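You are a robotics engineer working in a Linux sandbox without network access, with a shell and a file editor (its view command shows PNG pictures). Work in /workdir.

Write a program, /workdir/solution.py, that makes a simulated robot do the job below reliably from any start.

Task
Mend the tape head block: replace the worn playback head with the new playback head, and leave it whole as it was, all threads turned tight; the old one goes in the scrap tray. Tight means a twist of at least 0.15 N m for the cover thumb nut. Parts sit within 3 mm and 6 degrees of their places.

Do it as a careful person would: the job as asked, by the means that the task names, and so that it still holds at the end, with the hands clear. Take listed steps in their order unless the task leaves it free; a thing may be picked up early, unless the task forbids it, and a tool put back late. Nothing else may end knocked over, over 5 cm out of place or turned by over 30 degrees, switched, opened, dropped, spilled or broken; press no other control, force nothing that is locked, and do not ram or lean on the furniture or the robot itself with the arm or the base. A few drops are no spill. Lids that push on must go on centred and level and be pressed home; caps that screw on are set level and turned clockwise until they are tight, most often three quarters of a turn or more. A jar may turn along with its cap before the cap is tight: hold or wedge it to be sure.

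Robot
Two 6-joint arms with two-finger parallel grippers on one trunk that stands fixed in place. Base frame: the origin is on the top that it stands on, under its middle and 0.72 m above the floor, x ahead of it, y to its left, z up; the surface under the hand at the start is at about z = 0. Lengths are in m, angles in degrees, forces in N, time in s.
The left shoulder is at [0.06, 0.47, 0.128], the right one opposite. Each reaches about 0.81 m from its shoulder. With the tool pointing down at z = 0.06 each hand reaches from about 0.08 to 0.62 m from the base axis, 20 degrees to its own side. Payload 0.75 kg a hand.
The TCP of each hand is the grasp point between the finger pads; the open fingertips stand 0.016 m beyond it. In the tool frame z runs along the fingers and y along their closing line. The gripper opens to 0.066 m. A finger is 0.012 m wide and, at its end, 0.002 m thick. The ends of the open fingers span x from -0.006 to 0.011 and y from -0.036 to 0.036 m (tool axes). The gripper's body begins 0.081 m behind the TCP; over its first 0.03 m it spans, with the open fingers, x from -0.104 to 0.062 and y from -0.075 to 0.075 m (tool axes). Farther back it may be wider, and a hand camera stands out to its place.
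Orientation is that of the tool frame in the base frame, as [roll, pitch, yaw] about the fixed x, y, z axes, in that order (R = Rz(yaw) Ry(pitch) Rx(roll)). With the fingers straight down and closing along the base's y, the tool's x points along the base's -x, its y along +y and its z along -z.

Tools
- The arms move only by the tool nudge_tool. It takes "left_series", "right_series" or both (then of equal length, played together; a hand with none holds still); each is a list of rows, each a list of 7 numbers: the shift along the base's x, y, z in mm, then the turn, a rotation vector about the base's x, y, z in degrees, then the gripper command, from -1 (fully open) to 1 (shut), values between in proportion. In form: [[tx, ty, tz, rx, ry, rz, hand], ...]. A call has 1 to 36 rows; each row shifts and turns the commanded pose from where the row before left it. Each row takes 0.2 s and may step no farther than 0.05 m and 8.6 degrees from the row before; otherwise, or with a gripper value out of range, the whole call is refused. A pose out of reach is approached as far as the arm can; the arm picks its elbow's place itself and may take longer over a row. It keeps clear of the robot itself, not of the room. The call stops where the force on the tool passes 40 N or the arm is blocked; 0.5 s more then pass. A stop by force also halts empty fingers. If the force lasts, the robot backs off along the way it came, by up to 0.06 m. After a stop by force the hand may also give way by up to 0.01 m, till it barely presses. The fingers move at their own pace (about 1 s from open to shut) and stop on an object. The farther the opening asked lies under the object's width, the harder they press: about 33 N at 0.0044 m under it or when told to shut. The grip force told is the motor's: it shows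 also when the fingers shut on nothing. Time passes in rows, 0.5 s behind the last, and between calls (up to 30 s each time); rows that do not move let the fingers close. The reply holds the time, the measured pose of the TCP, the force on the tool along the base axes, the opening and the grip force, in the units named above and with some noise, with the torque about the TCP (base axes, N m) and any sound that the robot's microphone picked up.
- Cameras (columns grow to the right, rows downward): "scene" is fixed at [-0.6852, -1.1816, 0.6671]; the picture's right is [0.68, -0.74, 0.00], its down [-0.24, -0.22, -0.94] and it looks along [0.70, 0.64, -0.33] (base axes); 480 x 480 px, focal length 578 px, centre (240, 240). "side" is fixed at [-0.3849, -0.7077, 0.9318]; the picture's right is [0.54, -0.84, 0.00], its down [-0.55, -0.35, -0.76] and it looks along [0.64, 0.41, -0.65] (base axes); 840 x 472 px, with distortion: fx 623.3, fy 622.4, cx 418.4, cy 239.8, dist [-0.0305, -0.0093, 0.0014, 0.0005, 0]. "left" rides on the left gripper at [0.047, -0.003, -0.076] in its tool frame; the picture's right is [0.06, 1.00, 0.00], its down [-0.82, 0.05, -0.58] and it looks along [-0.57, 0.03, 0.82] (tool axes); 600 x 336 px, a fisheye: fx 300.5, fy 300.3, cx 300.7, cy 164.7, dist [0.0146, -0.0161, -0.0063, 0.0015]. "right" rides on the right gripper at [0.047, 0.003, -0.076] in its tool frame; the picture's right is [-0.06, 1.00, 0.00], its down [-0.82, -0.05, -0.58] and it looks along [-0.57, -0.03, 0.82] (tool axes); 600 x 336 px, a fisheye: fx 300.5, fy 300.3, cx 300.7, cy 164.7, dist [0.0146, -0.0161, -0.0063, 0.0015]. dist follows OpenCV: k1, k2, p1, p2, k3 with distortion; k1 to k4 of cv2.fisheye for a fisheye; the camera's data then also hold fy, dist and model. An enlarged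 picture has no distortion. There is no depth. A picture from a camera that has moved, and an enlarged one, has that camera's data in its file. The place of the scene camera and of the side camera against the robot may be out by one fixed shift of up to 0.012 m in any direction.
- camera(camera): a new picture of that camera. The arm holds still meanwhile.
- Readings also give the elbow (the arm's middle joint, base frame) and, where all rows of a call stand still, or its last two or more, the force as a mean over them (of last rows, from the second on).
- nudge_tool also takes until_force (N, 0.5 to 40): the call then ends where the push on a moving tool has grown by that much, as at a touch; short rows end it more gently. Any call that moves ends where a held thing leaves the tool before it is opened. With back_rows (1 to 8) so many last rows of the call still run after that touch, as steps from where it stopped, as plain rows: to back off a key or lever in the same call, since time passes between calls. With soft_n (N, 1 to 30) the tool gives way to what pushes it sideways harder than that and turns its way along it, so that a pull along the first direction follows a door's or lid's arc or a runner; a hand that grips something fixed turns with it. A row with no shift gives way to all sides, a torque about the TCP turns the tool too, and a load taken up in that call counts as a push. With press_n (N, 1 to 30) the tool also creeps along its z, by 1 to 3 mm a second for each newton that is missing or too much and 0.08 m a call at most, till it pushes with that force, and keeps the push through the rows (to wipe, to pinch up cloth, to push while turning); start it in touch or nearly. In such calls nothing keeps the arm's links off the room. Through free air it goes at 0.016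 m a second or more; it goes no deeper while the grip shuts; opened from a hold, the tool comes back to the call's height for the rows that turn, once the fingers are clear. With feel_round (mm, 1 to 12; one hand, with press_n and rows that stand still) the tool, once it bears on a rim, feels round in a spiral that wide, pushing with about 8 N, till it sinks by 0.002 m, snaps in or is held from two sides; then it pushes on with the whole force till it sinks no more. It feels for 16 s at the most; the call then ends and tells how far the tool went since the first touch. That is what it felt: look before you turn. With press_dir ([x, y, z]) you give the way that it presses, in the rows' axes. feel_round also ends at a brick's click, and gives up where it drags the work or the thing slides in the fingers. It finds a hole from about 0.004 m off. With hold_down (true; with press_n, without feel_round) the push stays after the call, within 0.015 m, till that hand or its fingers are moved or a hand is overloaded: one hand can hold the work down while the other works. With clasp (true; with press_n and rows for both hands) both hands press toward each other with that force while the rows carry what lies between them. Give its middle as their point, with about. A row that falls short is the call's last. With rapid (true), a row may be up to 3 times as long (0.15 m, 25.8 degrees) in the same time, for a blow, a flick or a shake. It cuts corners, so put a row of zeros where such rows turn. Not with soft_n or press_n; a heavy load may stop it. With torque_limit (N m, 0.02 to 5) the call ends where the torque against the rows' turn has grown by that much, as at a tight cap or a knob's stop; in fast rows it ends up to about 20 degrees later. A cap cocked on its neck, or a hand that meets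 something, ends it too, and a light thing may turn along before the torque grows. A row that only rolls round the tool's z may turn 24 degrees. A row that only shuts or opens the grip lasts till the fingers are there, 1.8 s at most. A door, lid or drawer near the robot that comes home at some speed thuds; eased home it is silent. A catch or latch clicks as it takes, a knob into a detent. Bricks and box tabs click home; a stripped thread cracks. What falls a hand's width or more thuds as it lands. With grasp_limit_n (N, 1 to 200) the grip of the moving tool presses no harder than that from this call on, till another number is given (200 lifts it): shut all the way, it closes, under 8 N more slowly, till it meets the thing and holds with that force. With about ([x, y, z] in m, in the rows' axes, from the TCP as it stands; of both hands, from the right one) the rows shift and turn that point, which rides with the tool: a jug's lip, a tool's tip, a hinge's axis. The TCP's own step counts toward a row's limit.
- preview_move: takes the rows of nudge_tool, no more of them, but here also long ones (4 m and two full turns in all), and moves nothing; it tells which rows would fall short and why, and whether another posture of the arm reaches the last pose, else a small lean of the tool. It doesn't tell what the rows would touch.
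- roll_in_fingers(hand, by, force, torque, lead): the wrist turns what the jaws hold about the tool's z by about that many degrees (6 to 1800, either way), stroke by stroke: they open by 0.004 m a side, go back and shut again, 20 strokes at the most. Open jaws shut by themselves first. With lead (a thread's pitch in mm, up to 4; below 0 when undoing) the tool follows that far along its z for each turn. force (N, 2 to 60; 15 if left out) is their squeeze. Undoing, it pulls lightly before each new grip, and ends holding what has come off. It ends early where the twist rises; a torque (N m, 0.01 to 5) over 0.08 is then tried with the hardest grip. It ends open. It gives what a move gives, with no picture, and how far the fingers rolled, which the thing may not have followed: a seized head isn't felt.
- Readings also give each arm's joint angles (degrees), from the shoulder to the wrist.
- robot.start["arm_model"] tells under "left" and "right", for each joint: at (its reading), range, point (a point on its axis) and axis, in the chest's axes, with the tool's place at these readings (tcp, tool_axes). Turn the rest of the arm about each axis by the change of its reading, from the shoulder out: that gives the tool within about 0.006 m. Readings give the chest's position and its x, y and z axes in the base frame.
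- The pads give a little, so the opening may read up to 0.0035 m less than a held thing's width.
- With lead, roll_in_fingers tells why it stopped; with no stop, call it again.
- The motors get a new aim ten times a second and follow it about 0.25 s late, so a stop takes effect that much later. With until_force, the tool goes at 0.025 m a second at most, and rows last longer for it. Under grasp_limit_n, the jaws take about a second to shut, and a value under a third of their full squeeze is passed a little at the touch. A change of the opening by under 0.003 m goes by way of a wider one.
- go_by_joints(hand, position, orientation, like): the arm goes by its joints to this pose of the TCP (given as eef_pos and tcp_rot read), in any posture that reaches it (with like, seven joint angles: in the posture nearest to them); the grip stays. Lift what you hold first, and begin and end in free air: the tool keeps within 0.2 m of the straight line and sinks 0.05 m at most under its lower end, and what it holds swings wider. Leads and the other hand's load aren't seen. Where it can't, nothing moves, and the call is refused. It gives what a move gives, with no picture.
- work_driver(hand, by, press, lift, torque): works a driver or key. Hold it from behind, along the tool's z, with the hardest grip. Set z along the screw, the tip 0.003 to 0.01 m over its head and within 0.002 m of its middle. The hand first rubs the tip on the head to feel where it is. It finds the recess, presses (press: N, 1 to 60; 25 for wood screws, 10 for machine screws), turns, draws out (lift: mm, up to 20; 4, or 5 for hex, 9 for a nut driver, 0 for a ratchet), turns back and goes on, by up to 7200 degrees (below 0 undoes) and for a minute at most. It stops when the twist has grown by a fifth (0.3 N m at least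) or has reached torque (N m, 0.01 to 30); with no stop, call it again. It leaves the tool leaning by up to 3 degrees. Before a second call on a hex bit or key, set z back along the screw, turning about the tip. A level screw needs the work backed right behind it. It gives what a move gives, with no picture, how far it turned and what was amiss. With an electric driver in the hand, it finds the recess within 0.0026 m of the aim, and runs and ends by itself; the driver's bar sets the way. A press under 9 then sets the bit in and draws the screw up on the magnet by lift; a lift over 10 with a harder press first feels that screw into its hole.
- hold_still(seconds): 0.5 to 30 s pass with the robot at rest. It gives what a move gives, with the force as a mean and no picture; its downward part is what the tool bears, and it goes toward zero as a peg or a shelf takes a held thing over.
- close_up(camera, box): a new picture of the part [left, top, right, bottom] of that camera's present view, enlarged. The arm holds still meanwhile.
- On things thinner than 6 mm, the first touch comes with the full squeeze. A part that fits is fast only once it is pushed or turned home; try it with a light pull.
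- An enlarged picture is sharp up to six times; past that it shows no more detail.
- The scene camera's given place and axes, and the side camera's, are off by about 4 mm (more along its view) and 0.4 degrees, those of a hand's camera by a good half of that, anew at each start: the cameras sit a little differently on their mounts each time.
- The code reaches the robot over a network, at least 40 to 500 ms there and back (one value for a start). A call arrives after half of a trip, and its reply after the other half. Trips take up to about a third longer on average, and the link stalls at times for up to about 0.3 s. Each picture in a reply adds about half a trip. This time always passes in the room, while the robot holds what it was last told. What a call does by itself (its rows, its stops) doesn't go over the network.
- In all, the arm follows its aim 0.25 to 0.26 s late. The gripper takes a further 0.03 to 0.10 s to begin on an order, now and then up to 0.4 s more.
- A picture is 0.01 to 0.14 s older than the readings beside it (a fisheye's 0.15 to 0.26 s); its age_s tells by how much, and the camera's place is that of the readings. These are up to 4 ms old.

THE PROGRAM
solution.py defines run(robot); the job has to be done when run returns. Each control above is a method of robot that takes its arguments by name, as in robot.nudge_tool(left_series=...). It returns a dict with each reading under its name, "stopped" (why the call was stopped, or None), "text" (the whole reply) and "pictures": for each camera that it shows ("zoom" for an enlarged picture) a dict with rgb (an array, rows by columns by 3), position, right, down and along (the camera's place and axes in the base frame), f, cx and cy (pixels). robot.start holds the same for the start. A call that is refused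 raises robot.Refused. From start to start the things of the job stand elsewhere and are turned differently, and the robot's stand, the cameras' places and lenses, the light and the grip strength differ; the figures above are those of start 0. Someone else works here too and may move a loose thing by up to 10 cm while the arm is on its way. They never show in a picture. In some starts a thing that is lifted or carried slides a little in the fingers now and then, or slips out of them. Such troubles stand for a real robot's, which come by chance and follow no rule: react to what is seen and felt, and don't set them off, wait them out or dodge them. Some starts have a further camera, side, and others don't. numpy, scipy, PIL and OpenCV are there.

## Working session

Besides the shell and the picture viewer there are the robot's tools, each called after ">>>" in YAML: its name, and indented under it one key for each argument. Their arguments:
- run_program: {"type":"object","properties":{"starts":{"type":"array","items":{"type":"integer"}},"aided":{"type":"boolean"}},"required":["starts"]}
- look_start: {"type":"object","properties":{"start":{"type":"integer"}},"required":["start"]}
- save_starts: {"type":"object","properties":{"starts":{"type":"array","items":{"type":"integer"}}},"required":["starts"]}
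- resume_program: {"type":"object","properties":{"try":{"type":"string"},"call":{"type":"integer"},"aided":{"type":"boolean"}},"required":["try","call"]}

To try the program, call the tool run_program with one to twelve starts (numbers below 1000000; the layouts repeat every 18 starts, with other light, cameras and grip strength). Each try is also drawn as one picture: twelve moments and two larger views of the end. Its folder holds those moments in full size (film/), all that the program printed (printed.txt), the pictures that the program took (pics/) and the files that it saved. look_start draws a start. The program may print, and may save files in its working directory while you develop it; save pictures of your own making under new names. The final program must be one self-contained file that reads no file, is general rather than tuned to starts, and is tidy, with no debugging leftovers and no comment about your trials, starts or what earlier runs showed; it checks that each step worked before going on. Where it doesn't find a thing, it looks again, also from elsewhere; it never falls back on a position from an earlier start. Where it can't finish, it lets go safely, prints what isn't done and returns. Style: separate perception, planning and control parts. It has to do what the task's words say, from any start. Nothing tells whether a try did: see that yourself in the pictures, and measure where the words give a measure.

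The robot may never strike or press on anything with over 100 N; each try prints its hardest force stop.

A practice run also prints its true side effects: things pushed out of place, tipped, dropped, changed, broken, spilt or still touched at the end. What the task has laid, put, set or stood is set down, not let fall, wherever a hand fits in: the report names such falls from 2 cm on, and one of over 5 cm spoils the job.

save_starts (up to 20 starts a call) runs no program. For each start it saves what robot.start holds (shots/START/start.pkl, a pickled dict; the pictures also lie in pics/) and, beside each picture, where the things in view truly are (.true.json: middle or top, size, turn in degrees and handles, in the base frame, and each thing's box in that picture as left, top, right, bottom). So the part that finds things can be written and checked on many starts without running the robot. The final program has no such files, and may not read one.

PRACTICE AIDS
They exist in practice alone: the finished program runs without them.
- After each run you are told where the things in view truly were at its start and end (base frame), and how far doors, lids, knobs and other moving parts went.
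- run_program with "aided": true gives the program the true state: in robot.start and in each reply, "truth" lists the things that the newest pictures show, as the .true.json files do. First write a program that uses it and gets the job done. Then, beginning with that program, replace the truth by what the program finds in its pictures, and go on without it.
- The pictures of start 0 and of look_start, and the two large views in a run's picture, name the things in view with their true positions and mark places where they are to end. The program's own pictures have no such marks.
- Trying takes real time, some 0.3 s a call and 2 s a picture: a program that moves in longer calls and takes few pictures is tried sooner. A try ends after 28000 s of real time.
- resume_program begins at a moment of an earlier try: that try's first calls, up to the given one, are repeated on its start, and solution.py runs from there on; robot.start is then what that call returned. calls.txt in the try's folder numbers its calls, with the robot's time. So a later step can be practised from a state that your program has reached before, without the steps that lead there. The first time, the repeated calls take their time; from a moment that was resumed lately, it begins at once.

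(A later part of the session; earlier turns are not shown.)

View /tmp/a.png

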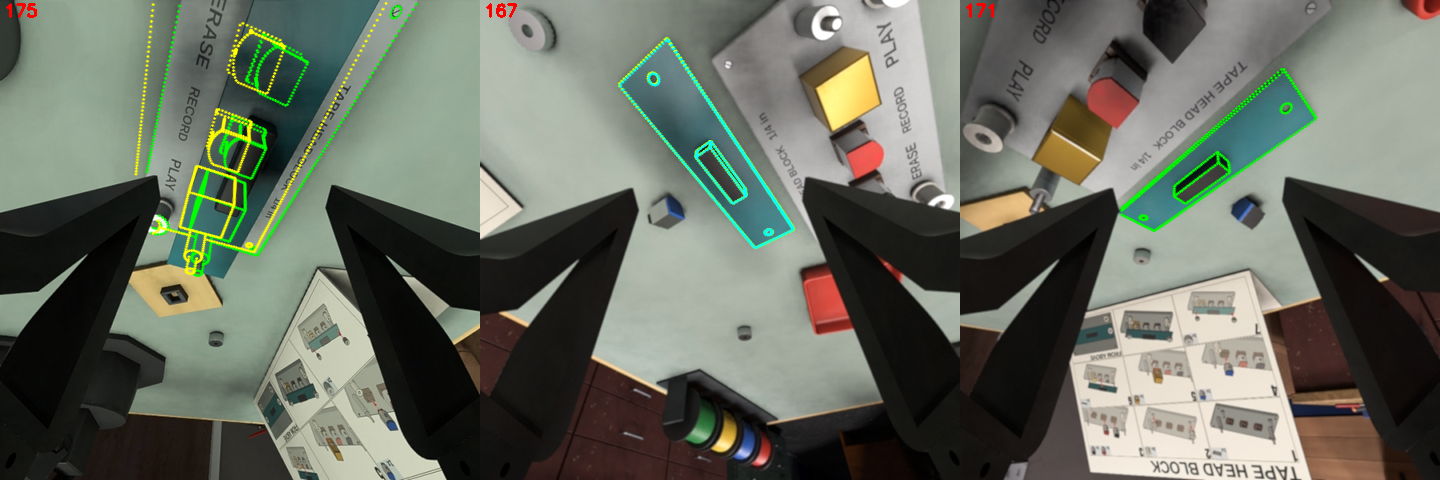

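```bash
cd /workdir; wc -l dev/new/*; cat dev/new/08_things.py dev/new/13_eyes.py
```

```text
    23 dev/new/00_head.py
    80 dev/new/01_geom.py
   119 dev/new/02_shape.py
    87 dev/new/03_models.py
    79 dev/new/04_view.py
   182 dev/new/05_fit.py
    72 dev/new/06_kin.py
   147 dev/new/07_world.py
   119 dev/new/08_things.py
   111 dev/new/09_terrain.py
   258 dev/new/10_plan.py
   218 dev/new/11_arm.py
   100 dev/new/12_hands.py
   233 dev/new/13_eyes.py
   296 dev/new/14_job.py
  2124 total
@dataclass(eq=False)
class Grip:
    """The tool's pose in a part's frame, how wide the part is there, and how poor a hold that makes."""
    pose: np.ndarray
    width: float
    cost: float = 0.0

    @property
    def from_above(self):
        return self.pose[2, 2] < -0.95


def grips(height, widths, leans):
    """Grips round a point on a part's axis; widths gives the part's width and a cost for each heading of the hand."""
    return [Grip(hand_pose([0, 0, height * MM], heading, lean) @ flat(-3 * MM, 0, -12.5 * MM), width * MM, cost)
            for heading, (width, cost) in widths.items() for lean in leans]


def hand_pose(position, heading, lean=0.0):
    """The tool pointing down, its camera looking along the heading; a lean tips the fingers that way."""
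    return frame(position, rot((0, 0, heading)) @ rot((0, -lean, 0)) @ np.diag([-1.0, 1.0, -1.0]))


class Thing:
    """Something on the table; its pose is kept in the world's filter under its name."""

    def __init__(self, name, shape, colour, rests=(((0, 0, 0), 360),)):
        """Each rest is a turn that lays the thing on one of its faces, and the yaw after which it then looks alike."""
        self.name, self.shape, self.colour = name, shape, colour
        self.state, self.last_seen = 'lost', None
        self.rests = []
        for turn, period in rests:
            corners = shape.corners @ rot(turn).T
            low, high = corners.min(0), corners.max(0)
            self.rests.append((frame(-np.append((low + high)[:2] / 2, low[2] * any(turn)), rot(turn)), period))

    @property
    def size(self):
        return np.ptp(self.shape.corners, axis=0)

    @property
    def middle(self):
        return self.shape.corners.min(0) + self.size / 2

    def lies(self):
        """The poses about the origin that a picture can tell apart; of two alike, the one nearer to the last."""
        step = np.clip(np.degrees(8 * MM / self.size.max()), 4, 10)
        last = 0 if self.last_seen is None else np.degrees(np.arctan2(self.last_seen[1, 0], self.last_seen[0, 0]))
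        return [flat(0, 0, 0, last + yaw) @ rest for rest, period in self.rests
                for yaw in np.arange(-period / 2, period / 2, step)]


class Part(Thing):
    """A thing that the hands move. It is seated on the block, loose on the table, held or lost."""

    def __init__(self, name, shape, colour, rests, holds, seat, depth):
        """The depth is how far above its seat the part first meets the block."""
        super().__init__(name, shape, colour, rests)
        self.grips, self.seat, self.depth = holds, flat(*np.array(seat) * MM), depth * MM
        self.state, self.offset = 'seated', np.eye(4)

    @property
    def rise(self):
        """How far above its seat the part is while it is on the block."""
        return self.offset[2, 3]


class Bench:
    """The things of the job and what is known of them."""

    def __init__(self):
        self.world = World()
        any_face = [(turn, 360) for turn in ((0, 0, 0), (90, 0, 0), (-90, 0, 0), (0, 90, 0), (0, -90, 0), (180, 0, 0))]
        leans = (0, 25, -25, 40, -40, 90, -90, 140, -140, 180)
        head_grips = grips(22.5, {90: (21, 0), -90: (21, 0), 0: (21, 2), 180: (21, 2)}, leans)
        self.worn, self.new = (Part(name, head_shape(), colour, any_face, head_grips, (PLAY, 0, 19), 7)
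                               for name, colour in (('worn head', 'brown'), ('new head', 'blue')))
        self.new.state = 'lost'
        shield_grips = grips(31.5, {90: (30, 0), -90: (30, 0), 0: (30, 2), 180: (30, 2)}, leans)
        self.shield = Part('hum shield', shield_shape(), 'brass', any_face, shield_grips, (PLAY, 0, 17), 34)
        cover_grips = grips(10.5, {0: (15, 0), 180: (15, 0)}, (0, 25, -25))
        self.cover = Part('cover', cover_shape(), 'teal', [((0, 0, 0), 180)], cover_grips, (0, 0, 58), 16)
        nut_grips = grips(8.5, {heading: (20.5, 0) for heading in range(0, 360, 30)}, (0, 40, -40, 90, -90))
        self.nuts = [Part(name, nut_shape(), None, [((0, 0, 0), 1), ((90, 0, 0), 180)], nut_grips, (x, 0, 62), 12)
                     for name, x in zip(('first nut', 'second nut'), STUDS)]
        self.parts = [self.worn, self.new, self.shield, self.cover, *self.nuts]
        self.tray = Thing('scrap tray', tray_shape(), 'red', [((0, 0, 0), 180)])
        self.plate = plate_shape()
        self.block = Thing('head block', self.plate, 'teal')
        self.rebuild()

    def rebuild(self):
        """Makes the block's shape that of the plate with the parts that are on it now."""
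        self.block.shape = self.block_without(None)

    def block_without(self, absent):
        shape = Shape(self.plate.spacing / MM).add(self.plate, np.eye(4))
        for part in self.parts:
            if part.state == 'seated' and part is not absent:
                shape.add(part.shape, part.seat @ part.offset, painted=part is self.cover)
        return shape

    def mark(self, thing, state, offset=np.eye(4)):
        thing.state, thing.offset = state, offset
        self.rebuild()

    def lose(self, thing, pose):
        """Notes that a thing has to be looked for, and where it was last."""
        thing.last_seen = pose
        self.mark(thing, 'lost')

    def pose(self, thing):
        if thing.state == 'seated':
            return self.world[self.block.name] @ thing.seat @ thing.offset
        return self.world[thing.name]

    def standing(self):
        """The things whose places on the table are known."""
        return [thing for thing in (self.block, self.tray, *self.parts) if thing.state == 'loose']
# ======================================================================================================================
# Control: looking
# ======================================================================================================================

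class Eyes:
    """Moves the cameras to find things, and keeps the bench up to date with what they show."""
    LOOKOUTS = ((0.22, 0.2, 0), (0.2, 0.27, -55), (0.24, 0.3, 40))  # x, y and heading of the left hand

    def __init__(self, bench, terrain, planner, hands):
        self.bench, self.terrain, self.planner, self.hands = bench, terrain, planner, hands
        self.world = bench.world
        self.outlook = []

    def survey(self, lookout):
        """Takes wide pictures of the whole table with both cameras."""
        x, y, heading = lookout
        self.outlook = []
        for limb in self.planner.limbs:
            arm, side = self.hands.use(limb), np.sign(limb.chain.shoulder[1])
            arm.opening = arm.OPEN
            for lean in (-26, -2, 22):
                self.hands.go(hand_pose((x, side * y, 0.3), side * heading, lean))
                self.outlook.append(arm.look(wide=True))
            if limb.table_colour is None:
                limb.table_colour = commonest_colour(self.outlook[-3:])

    def look_at(self, spot, distance, taken=(), limb=None):
        """Takes a picture of a spot from another side than the looks taken so far."""
        postures = {key: value for key, value in self.hands.postures().items() if limb in (None, key)}
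        limb, pose = self.planner.viewpoint(spot, distance, taken, postures)
        arm = self.hands.use(limb)
        arm.opening = arm.OPEN
        self.hands.go(pose)
        return arm.look()

    def calibrate(self, limb):
        """Measures where a camera sits from the fingers in its pictures, and its arm's errors from the block."""
        block, taken = self.bench.block, []
        for _ in range(2):
            look = self.look_at(apply(self.bench.pose(block), 0.04 * UP), 0.2, taken, limb)
            guess, covariance = self.world.expect(limb.sight_of_fingers)
            look.blocked[:] = False
            fit = search(look, finger_shape(look.gap), guess, 2 * covariance + spread(0.3, 0.02))
            if fit.support > 0.5:
                self.world.learn(limb.sight_of_fingers, Fit(fit.pose, fit.covariance + spread(0.2, 0.05)))
            look.block_fingers(inv(self.world[limb.mount]), look.gap)
            self.confirm(block, look)
            taken.append(look)

    def _follow(self, look, name, shape, model, slacks, sure, gain, screens=()):
        """Updates a pose by a fit near where it is expected, giving it more slack till the fit is sure.

        A fit with more slack counts only if it gains that much support. Tells whether the picture shows the shape.
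        """
        guess, covariance = self.world.expect(model)
        best, needed = Fit(guess, covariance), None
        for slack in slacks:
            fit = search(look, shape, guess, 2 * (covariance + slack) + spread(0.5, 0.2), screens)
            if needed is None or fit.support * min(1, fit.length / (best.length + 1)) > best.support + gain:
                best, needed = fit, slack
            if best.support > sure:
                break
        if best.support > 0.7 * sure:
            self.world.loosen(name, needed)
            self.world.learn(model, best)
            return True
        return False

    def _held_screen(self, look):
        part = self.hands.part
        return [(part.shape, inv(self.world[look.limb.mount]) @ self.hands.in_hand)] if part else []

    def track(self, thing, look):
        """Updates a thing's pose from a picture; tells whether the picture shows it about where it was."""
        look.limb.moved_to(look.angles)
        turn = 100 * MM / thing.size.max()
        level = frame(axes=self.world[thing.name][:3, :3].T)
        slacks = [spread((shift, shift, 0), (0, 0, shift * turn / 1.5), level) for shift in (0.3, 5)]
        model = look.limb.sight_of(thing.name, look.angles)
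        sure = 0.66 if thing is self.bench.block else 0.52
        return self._follow(look, thing.name, thing.shape, model, slacks, sure, 0.05, self._held_screen(look))

    def confirm(self, thing, look):
        if not self.track(thing, look):
            self.bench.lose(thing, self.world[thing.name])
            raise Trouble(f'the {thing.name} is not where it was')

    def see_held(self, look):
        """Updates the held part's pose, which may have slid in the fingers."""
        self.hands.check_hold()
        pads = inv(self.hands.in_hand) @ flat(3 * MM, 0, 12 * MM)
        slacks = [spread((sideways, 0.05, down), (0.1, tilt, 0.1), pads)
                  for sideways, down, tilt in ((0.15, 0.15, 0.4), (0.7, 4, 1), (3.5, 3.5, 6))]
        self._follow(look, 'held', self.hands.part.shape, look.limb.sight_of_held('held'), slacks, 0.58, 0.24)

    def shows_bare(self, look, part, pose):
        """Whether the picture shows nothing but table where the held part is to lie."""
        corners = apply(pose, part.shape.corners)
        steps = [np.arange(low - 8 * MM, high + 8 * MM, 3 * MM) for low, high in zip(corners.min(0), corners.max(0))]
        points = plane_grid(*steps[:2], 0.0)
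        edges, shown = look.at(look.outlines(), points)
        near = part.shape.hides(apply(inv(pose), pose[:3, 3] + UP), apply(inv(pose), points.reshape(-1, 3)), 8 * MM)
        into_part = inv(self.hands.held_pose)
        hidden = part.shape.hides(apply(into_part, look.camera[:3, 3]), apply(into_part, points.reshape(-1, 3)), 4 * MM)
        return np.sum((shown & (edges > 0.5)).ravel() & near & ~hidden) < 12

    def seating(self, part, expected, doubt):
        """A part's pose against its seat, as pictures from two sides show it; None if it is not there.

        The doubt is that in the height, in millimetres, of the pose at which it is expected.
        """
        bench, taken, supports = self.bench, [], []
        others = bench.block_without(part)
        self.world.declare('seating', part.seat @ expected, spread((1, 1, doubt), (1.5, 1.5, 3)))
        for _ in range(2):
            spot = apply(bench.pose(bench.block) @ self.world['seating'], UP * part.size[2] / 2)
            look = self.look_at(spot, 0.15, taken)
            self.confirm(bench.block, look)
            block = inv(look.camera) @ bench.pose(bench.block)

            def model(values):
                return block @ values['seating'], {'seating': np.eye(6)}
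            guess, covariance = self.world.expect(model)
            fit = search(look, part.shape, guess, covariance + spread(0.4, 0.3), [(others, block)])
            self.world.learn(model, Fit(fit.pose, fit.covariance + spread(0.2, 0.2)))
            supports.append(fit.support)
            taken.append(look)
        return inv(part.seat) @ self.world['seating'] if np.mean(supports) > 0.4 else None

    def find(self, thing):
        """Looks for a lost thing: where it was last, round about there, and then all over the table."""
        tried = []
        for spot in self._leads(thing, tried):
            with suppress(OutOfSight):
                if all(np.linalg.norm(spot - other) > 0.015 for other in tried) and self._examine(thing, spot):
                    return
            tried.append(spot)
        raise Trouble(f'the {thing.name} was not found')

    def _floors(self, thing, spot, radius):
        """The heights of the broad level surfaces near a spot that the thing may lie on."""
        bench, floors = self.bench, [0.0]
        if thing in bench.parts and np.linalg.norm((spot - bench.pose(bench.block)[:3, 3])[:2]) < radius + 0.12:
            floors += [0.016] + [0.062] * (bench.cover.state == 'seated')
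        return floors

    def _sweep(self, look, thing, centre, radius, avoided=()):
        heights = self.terrain.known([thing])

        def allowed(points):
            gaps = [np.linalg.norm(points - spot, axis=2) > 0.015 for spot in avoided]
            return np.all([np.abs(heights[self.terrain.cells(points)] - centre[2]) < 0.012, *gaps], 0)
        return Sweep(look, thing, centre, radius, allowed).best_places(thing.lies())

    def _leads(self, thing, tried):
        """Spots, on the surface under it, where the thing may be."""
        if thing.last_seen is not None:
            last = apply(thing.last_seen, thing.middle) * [1, 1, 0]
            if apply(thing.last_seen, thing.shape.corners)[:, 2].min() < 0.008:
                yield last
            yield from self._leads_round(thing, last, tried, 3)
        for index, lookout in enumerate(self.LOOKOUTS):
            if index or thing.last_seen is not None:
                self.survey(lookout)
            for rank, spot in enumerate(self.terrain.leads(thing, self.outlook)[:3] * [1, 1, 0]):
                yield spot
                if rank == 0:
                    yield from self._leads_round(thing, spot, tried, 2)

    def _leads_round(self, thing, centre, tried, count):
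        """The likeliest spot round a centre, in each of so many looks."""
        taken = []
        with suppress(OutOfSight):
            for _ in range(count):
                taken.append(self.look_at(centre, 0.26, taken))
                found = []
                for floor in self._floors(thing, centre, 0.14):
                    scores, poses = self._sweep(taken[-1], thing, centre + floor * UP, 0.14, tried)
                    found.append((scores.max(), apply(poses[scores.argmax()], thing.middle) * [1, 1, 0] + floor * UP))
                score, spot = max(found, key=lambda pair: pair[0])
                if score > 0.012:
                    yield spot

    def _examine(self, thing, spot):
        """Looks at a spot from three sides, and takes the thing's pose from the pictures if they show it there."""
        size, lies = thing.size.max(), thing.lies()
        looks, scores, poses = [], [], []

        def fitted(look, pose):
            prior = spread((3, 3, 7), (3.5, 3.5, 4), frame(thing.middle, pose[:3, :3].T))
            return search(look, thing.shape, inv(look.camera) @ pose, prior)

        for _ in range(3):
            looks.append(self.look_at(spot + UP * thing.size[2] / 2, 0.13 + 0.55 * size, looks))
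            swept = self._sweep(looks[-1], thing, spot, 0.025 + 0.45 * size)
            scores.append(swept[0])
            poses.append(swept[1])
            best = poses[-1][scores[-1].argmax()]
            if len(looks) == 1 and fitted(looks[0], best).support < 0.3:
                return False
            spot = np.append(apply(best, thing.middle)[:2], spot[2])
        total, rivals = np.sum(scores, 0), []
        for index in np.argsort(-total):
            distinct = all(apart(lies[index], lies[other])[1] > 40 for other in rivals)
            if distinct and len(rivals) < 4 and (not rivals or total[index] > 0.6 * total.max()):
                rivals.append(index)
        fits = {index: [fitted(look, pose[index]) for look, pose in zip(looks, poses)] for index in rivals}
        index = max(rivals, key=lambda index: sum(fit.evidence for fit in fits[index]) + 200 * total[index])
        if np.median([fit.support for fit in fits[index]]) < 0.4:
            return False
        if thing.colour and thing is not self.bench.block and max(
                look.colour_share(thing, fit.pose) for look, fit in zip(looks, fits[index])) < 0.25:
            return False
        return self._adopt(thing, looks, fits[index], [pose[index] for pose in poses])

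    def _adopt(self, thing, looks, fits, poses):
        """Takes in a thing that was found; the looks together tell whether it lies on something."""
        first = int(np.argmax([fit.support for fit in fits]))
        pose, small = poses[first], thing in self.bench.parts
        level = frame(axes=pose[:3, :3].T)
        tilt = 3 if pose[2, 2] < 0.9 else 0.5 if small else 0.05
        self.world.declare(thing.name, pose, spread((20, 20, 7 if small else 0.3), (tilt, tilt, 8), level))
        looks[first].limb.moved_to(looks[first].angles)
        self.world.learn(looks[first].limb.sight_of(thing.name, looks[first].angles), fits[first])
        if not any([self.track(thing, look) for look in looks if look is not looks[first]]):
            return False
        sunk = pose[2, 3] - self.world[thing.name][2, 3]
        if sunk > -4 * MM:
            on_floor = Fit(raised(self.world[thing.name], sunk), spread((100, 100, 0.3), 30, level))
            self.world.learn(lambda values: (values[thing.name], {thing.name: np.eye(6)}), on_floor)
        self.bench.mark(thing, 'loose')
        self.terrain.explain(thing)
        return True
```

```bash
cd /workdir; cat dev/new/14_job.py
```

```text
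# ======================================================================================================================
# Control: the job
# ======================================================================================================================

class Job:
    """The steps of the repair. Each checks its result, and is begun anew from what is then known if it fails."""
    TRIES = 8
    STROKE = 164.0
    TIGHT = 0.2  # N m beyond the wrist's friction, with a margin over what the nuts need
    TIGHT_ENOUGH = 0.26  # N m at which to stop turning

    def __init__(self, robot):
        self.link, self.bench = Link(robot), Bench()
        limbs = [Limb(side, robot.start, self.bench.world) for side in ('left', 'right')]
        self.terrain = Terrain(self.bench, [limb.chain.shoulder for limb in limbs])
        self.planner = Planner(self.bench, self.terrain, limbs)
        self.hands = Hands(self.link, self.bench, self.planner)
        self.eyes = Eyes(self.bench, self.terrain, self.planner, self.hands)

    def steps(self):
        bench = self.bench
        steps = [('clear the view', self.hands.withdraw), ('find the head block', self.find_block)]
        steps += [(f'find the {thing.name}', self.locate, thing) for thing in (bench.tray, bench.new)]
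        steps += [(f'take off the {part.name}', self.take_off, part)
                  for part in (*bench.nuts, bench.cover, bench.shield)]
        steps += [('put the worn head in the scrap tray', self.scrap, bench.worn)]
        steps += [(f'fit the {part.name}', self.put_on, part) for part in (bench.new, bench.shield, bench.cover)]
        return steps + [(f'tighten the {nut.name}', self.screw_on, nut) for nut in bench.nuts]

    def run(self, steps):
        for index, (name, step, *arguments) in enumerate(steps):
            if not self.attempt(name, step, *arguments):
                print('Not done: ' + '; '.join(name for name, *_ in steps[index:]) + '.')
                break
        else:
            print('The head block is mended.')
        if not self.attempt('free the hands', self.free_hands):
            self.attempt('let go', self.let_go_here)
        self.attempt('clear the hands', self.hands.park)

    def attempt(self, name, step, *arguments):
        for failures in range(self.TRIES):
            try:
                if failures:
                    self.recover()
                step(*arguments)
                return True
            except Trouble as trouble:
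                print(f'Could not {name} yet: {trouble}.')
        return False

    def recover(self):
        """Gets the working hand into free air, and makes the planner shy of the pose at which it failed."""
        arm = self.hands.arm
        if arm:
            self.planner.failures.append((arm.side, arm.goal))
            if self.hands.still_holding():
                arm.retreat(raised(arm.pose, self.hands.part.depth + 0.01))
            else:
                arm.set_fingers(max(arm.opening, arm.gap + 6 * MM))
                self.hands.back_off()

    def find_block(self):
        """Surveys the table, finds the block and calibrates both arms on it."""
        self.eyes.survey(self.eyes.LOOKOUTS[0])
        outlook = self.eyes.outlook
        self.terrain.chart(outlook)
        self.locate(self.bench.block)
        for limb in sorted(self.planner.limbs, key=lambda limb: limb is not self.hands.arm.limb):
            self.eyes.calibrate(limb)
        self.terrain.chart(outlook)

    def locate(self, *things):
        """Finds those of the things that are lost. A part lost over its seat may have dropped back onto it."""
        for thing in things:
            if thing.state == 'lost':
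                self.free_hands()
                if not (thing in self.bench.parts and self.dropped_on_seat(thing)):
                    self.eyes.find(thing)

    def dropped_on_seat(self, part):
        if part.last_seen is None:
            return False
        place = inv(self.bench.pose(self.bench.block) @ part.seat) @ part.last_seen
        if np.linalg.norm(place[:2, 3]) > 0.012:
            return False
        offset = self.eyes.seating(part, flat(0, 0, min(part.depth / 2, 5 * MM)), 5)
        if offset is not None:
            self.bench.mark(part, 'seated', offset)
        return offset is not None

    def free_hands(self):
        if self.hands.arm and self.hands.still_holding():
            self.carry(self.hands.part, self.planner.aside, self.set_down)

    def let_go_here(self):
        """Lowers the held part onto whatever is under it, as there is no better place for it."""
        if self.hands.still_holding():
            self.hands.lower(raised(self.hands.arm.pose, -self.hands.held_pose[2, 3]))
            self.hands.let_go(14 * MM)

    def carry(self, part, goals, finish):
        """Brings a part to one of the goals for it, setting it down on the way where a new grip is needed."""
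        for _ in range(4):
            if part.state != 'held':
                self.locate(self.bench.block, part)
                move = self.planner.next_move(part, self.bench.pose(part), goals(part))
                self.pick(part, move.limb, move.grip)
            move = self.planner.next_move(part, self.hands.held_pose, goals(part), self.hands.hold())
            if move.final:
                return finish(part, move.pose)
            self.set_down(part, move.pose)
        raise Trouble(f'the {part.name} gets no nearer to its place')

    def reach_for(self, part, limb, tool, opening):
        """Brings the open fingers round a part, to a pose of the tool in its frame, looking twice on the way."""
        bench, arm = self.bench, self.hands.use(limb)
        landmark = bench.block if part.state == 'seated' else part

        def aim(distance):
            return drawn_back(bench.pose(part) @ tool, distance)
        farthest = next((distance for distance in (0.06, 0.05, 0.04)
                         if np.isfinite(self.planner.strain(limb, aim(distance)))), 0.035)
        arm.opening = arm.OPEN
        self.hands.go(aim(farthest))
        self.eyes.confirm(landmark, arm.look())
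        arm.opening = opening
        arm.slide(aim(0.022), 12 * MM)
        self.eyes.confirm(landmark, arm.look())
        arm.settle(aim(0.02), across=0.8 * MM, along=2 * MM)
        arm.slide(aim(0))
        arm.settle(aim(0), across=1.2 * MM, along=1.5 * MM, tries=3)
        return arm

    def pick(self, part, limb, grip):
        seated = part.state == 'seated'
        lift = part.depth - part.rise + 0.012 if seated else 0.022
        arm = self.reach_for(part, limb, grip.pose, grip.width + (8.5 if seated else 14) * MM)
        self.hands.close_on(part, grip)
        arm.slide(raised(arm.pose, lift))
        self.eyes.see_held(arm.look())

    def set_down(self, part, pose, carrier=None):
        """Lays the held part at a pose on the table, or in the carrier, which may have moved since it was seen."""
        bench, hands, arm = self.bench, self.hands, self.hands.arm
        place = inv(bench.pose(carrier)) @ pose if carrier else pose

        def tool(height):
            return raised(bench.pose(carrier) @ place if carrier else place, height) @ inv(hands.in_hand)
        hands.go(within_reach(arm.chain, tool(0.035)))
        look = arm.look()
        self.eyes.see_held(look)
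        if carrier:
            self.eyes.confirm(carrier, look)
        elif not self.eyes.shows_bare(look, part, pose):
            self.terrain.occupy(pose[:3, 3])
            raise Trouble(f'something lies where the {part.name} was to go')
        arm.slide(tool(0.008), 9 * MM)
        if hands.lower(tool(0)) > 6 * MM:
            self.terrain.occupy(pose[:3, 3])
            raise Trouble(f'the {part.name} met something above the table')
        pose = flat(*(hands.held_pose - pose)[:2, 3]) @ pose
        bench.world.declare(part.name, pose, spread((1.5, 1.5, 0.3), (0.3, 0.3, 2), frame(axes=pose[:3, :3].T)))
        if hands.hold()[1].from_above:
            bench.mark(part, 'loose')
        else:
            bench.lose(part, pose)
        hands.let_go(14 * MM)

    def take_off(self, part):
        self.locate(self.bench.block, part)
        if part in self.bench.nuts and part.state == 'seated':
            self.unscrew(part)
        self.carry(part, self.planner.aside, self.set_down)

    def scrap(self, part):
        tray = self.bench.tray
        self.locate(self.bench.block, tray, part)
        if not self.lies_in(part, tray):
            self.carry(part, self.planner.in_tray, lambda part, pose: self.set_down(part, pose, tray))
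            self.bench.lose(part, self.bench.world[part.name])
            self.locate(part)
            if not self.lies_in(part, tray):
                raise Trouble(f'the {part.name} lies beside the tray')

    def lies_in(self, part, tray):
        if part.state != 'loose':
            return False
        corners = apply(inv(self.bench.pose(tray)) @ self.bench.pose(part), part.shape.corners)
        return np.all(np.abs(corners[:, :2]) < tray.size[:2] / 2)

    def put_on(self, part, rest=0.0):
        """Puts a part on its seat, where it comes to rest that far above it."""
        def sits():
            distance, angle = apart(flat(0, 0, np.clip(part.rise, 0, rest)), part.offset)
            return part.state == 'seated' and distance < 2.8 * MM and (angle < 6 or part in self.bench.nuts)
        self.locate(self.bench.block, part)
        if part.state == 'seated':
            self.check_seating(part)
        if not sits():
            self.carry(part, self.planner.on_seat, lambda part, pose: self.insert(part, pose, rest))
            self.check_seating(part)
            if not sits():
                raise Trouble(f'the {part.name} does not sit right')

    def check_seating(self, part):
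        offset = self.eyes.seating(part, part.offset, 3)
        if offset is None:
            self.bench.lose(part, self.bench.pose(part))
            raise Trouble(f'the {part.name} is not on its seat')
        self.bench.mark(part, 'seated', offset)

    def insert(self, part, pose, rest):
        """Lines the held part up over its seat, by pictures that show both, and presses it home."""
        bench, hands, arm = self.bench, self.hands, self.hands.arm
        place = raised(inv(bench.pose(bench.block)) @ pose, rest)
        entry = part.depth - rest

        def tool(height):
            return raised(bench.pose(bench.block) @ place, height) @ inv(hands.in_hand)
        for move, height in ((hands.go, 0.015), (arm.slide, 0.003)):
            move(tool(entry + height))
            look = arm.look()
            self.eyes.see_held(look)
            self.eyes.confirm(bench.block, look)
        arm.settle(tool(entry + 0.003), across=0.35 * MM, along=1.5 * MM, tip=hands.tip)
        height = self.press_home(tool(0), snaps=part is bench.new)
        if height > 3.5 * MM:
            raise Trouble(f'the {part.name} sticks {height:.3f} m above its seat')
        bench.mark(part, 'seated', flat(0, 0, rest))
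        hands.let_go(8.5 * MM)

    def press_home(self, tool, snaps):
        """Lowers the held part till it is home, pressing harder and feeling round if need be; gives its height."""
        arm, self.link.sounds = self.hands.arm, ''
        for feel, push in ((False, 0), (False, 7), (True, 0), (False, 14)):
            if feel:
                arm.feel_round()
                tool = raised(arm.pose, -arm.height_over(tool))
            height = self.hands.lower(tool, push)
            if (push and 'snap' in self.link.sounds) if snaps else height < 2.5 * MM:
                break
        return height

    def turn(self, nut, way, rounds, squeeze):
        """Turns a nut, clockwise if the way is 1, in rounds of four strokes, following it along its thread."""
        limb, tool = self.planner.turning(nut, way * self.STROKE)
        arm = self.reach_for(nut, limb, tool, 0.03)
        for _ in range(rounds):
            arm.strokes(way * self.STROKE, 4, squeeze)
            self.bench.mark(nut, 'seated', flat(0, 0, np.clip(nut.rise - way * 1.6 * MM, 0, THREAD)))
            self.eyes.confirm(self.bench.block, arm.look())
            arm.settle(self.bench.pose(nut) @ tool, across=0.7 * MM, along=1.5 * MM, tries=5)
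        return arm

    def unscrew(self, nut):
        if nut.rise < THREAD - 2 * MM:
            self.turn(nut, -1, 2 + int((THREAD - nut.rise) / (1.6 * MM)), 200)
            self.hands.back_off()
            self.check_seating(nut)
            if nut.rise < THREAD - 2 * MM:
                raise Trouble(f'the {nut.name} has not come up its thread')

    def screw_on(self, nut):
        self.put_on(nut, THREAD)
        arm = self.turn(nut, 1, min(1 + int(nut.rise / (1.6 * MM)), 4), 10)
        torque = 0.0
        for _ in range(4):
            if torque < self.TIGHT:
                torque = self.tighten(arm)
        self.hands.back_off()
        self.check_seating(nut)
        if torque < self.TIGHT or nut.rise > 2.5 * MM:
            raise Trouble(f'the {nut.name} took {torque:.2f} N m and stands {nut.rise:.4f} m above the cover')
        print(f'The {nut.name} is tight: {torque:.2f} N m.')

    def tighten(self, arm):
        """One slow stroke with the hardest grip; gives the highest torque that the nut took."""
        frictions = []
        for _ in range(3):
            arm.roll(3)
            frictions.append(arm.twisting)
        arm.set_fingers(0, grasp_limit_n=200)
        turned, torques = 9, [0.0]
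        while turned < self.STROKE - 5 and torques[-1] < self.TIGHT_ENOUGH:
            arm.roll(5)
            turned += 5
            torques.append(arm.twisting - np.mean(frictions))
        arm.set_fingers(0.03)
        arm.roll(-turned)
        return max(torques)


def run(robot):
    job = Job(robot)
    job.run(job.steps())
```

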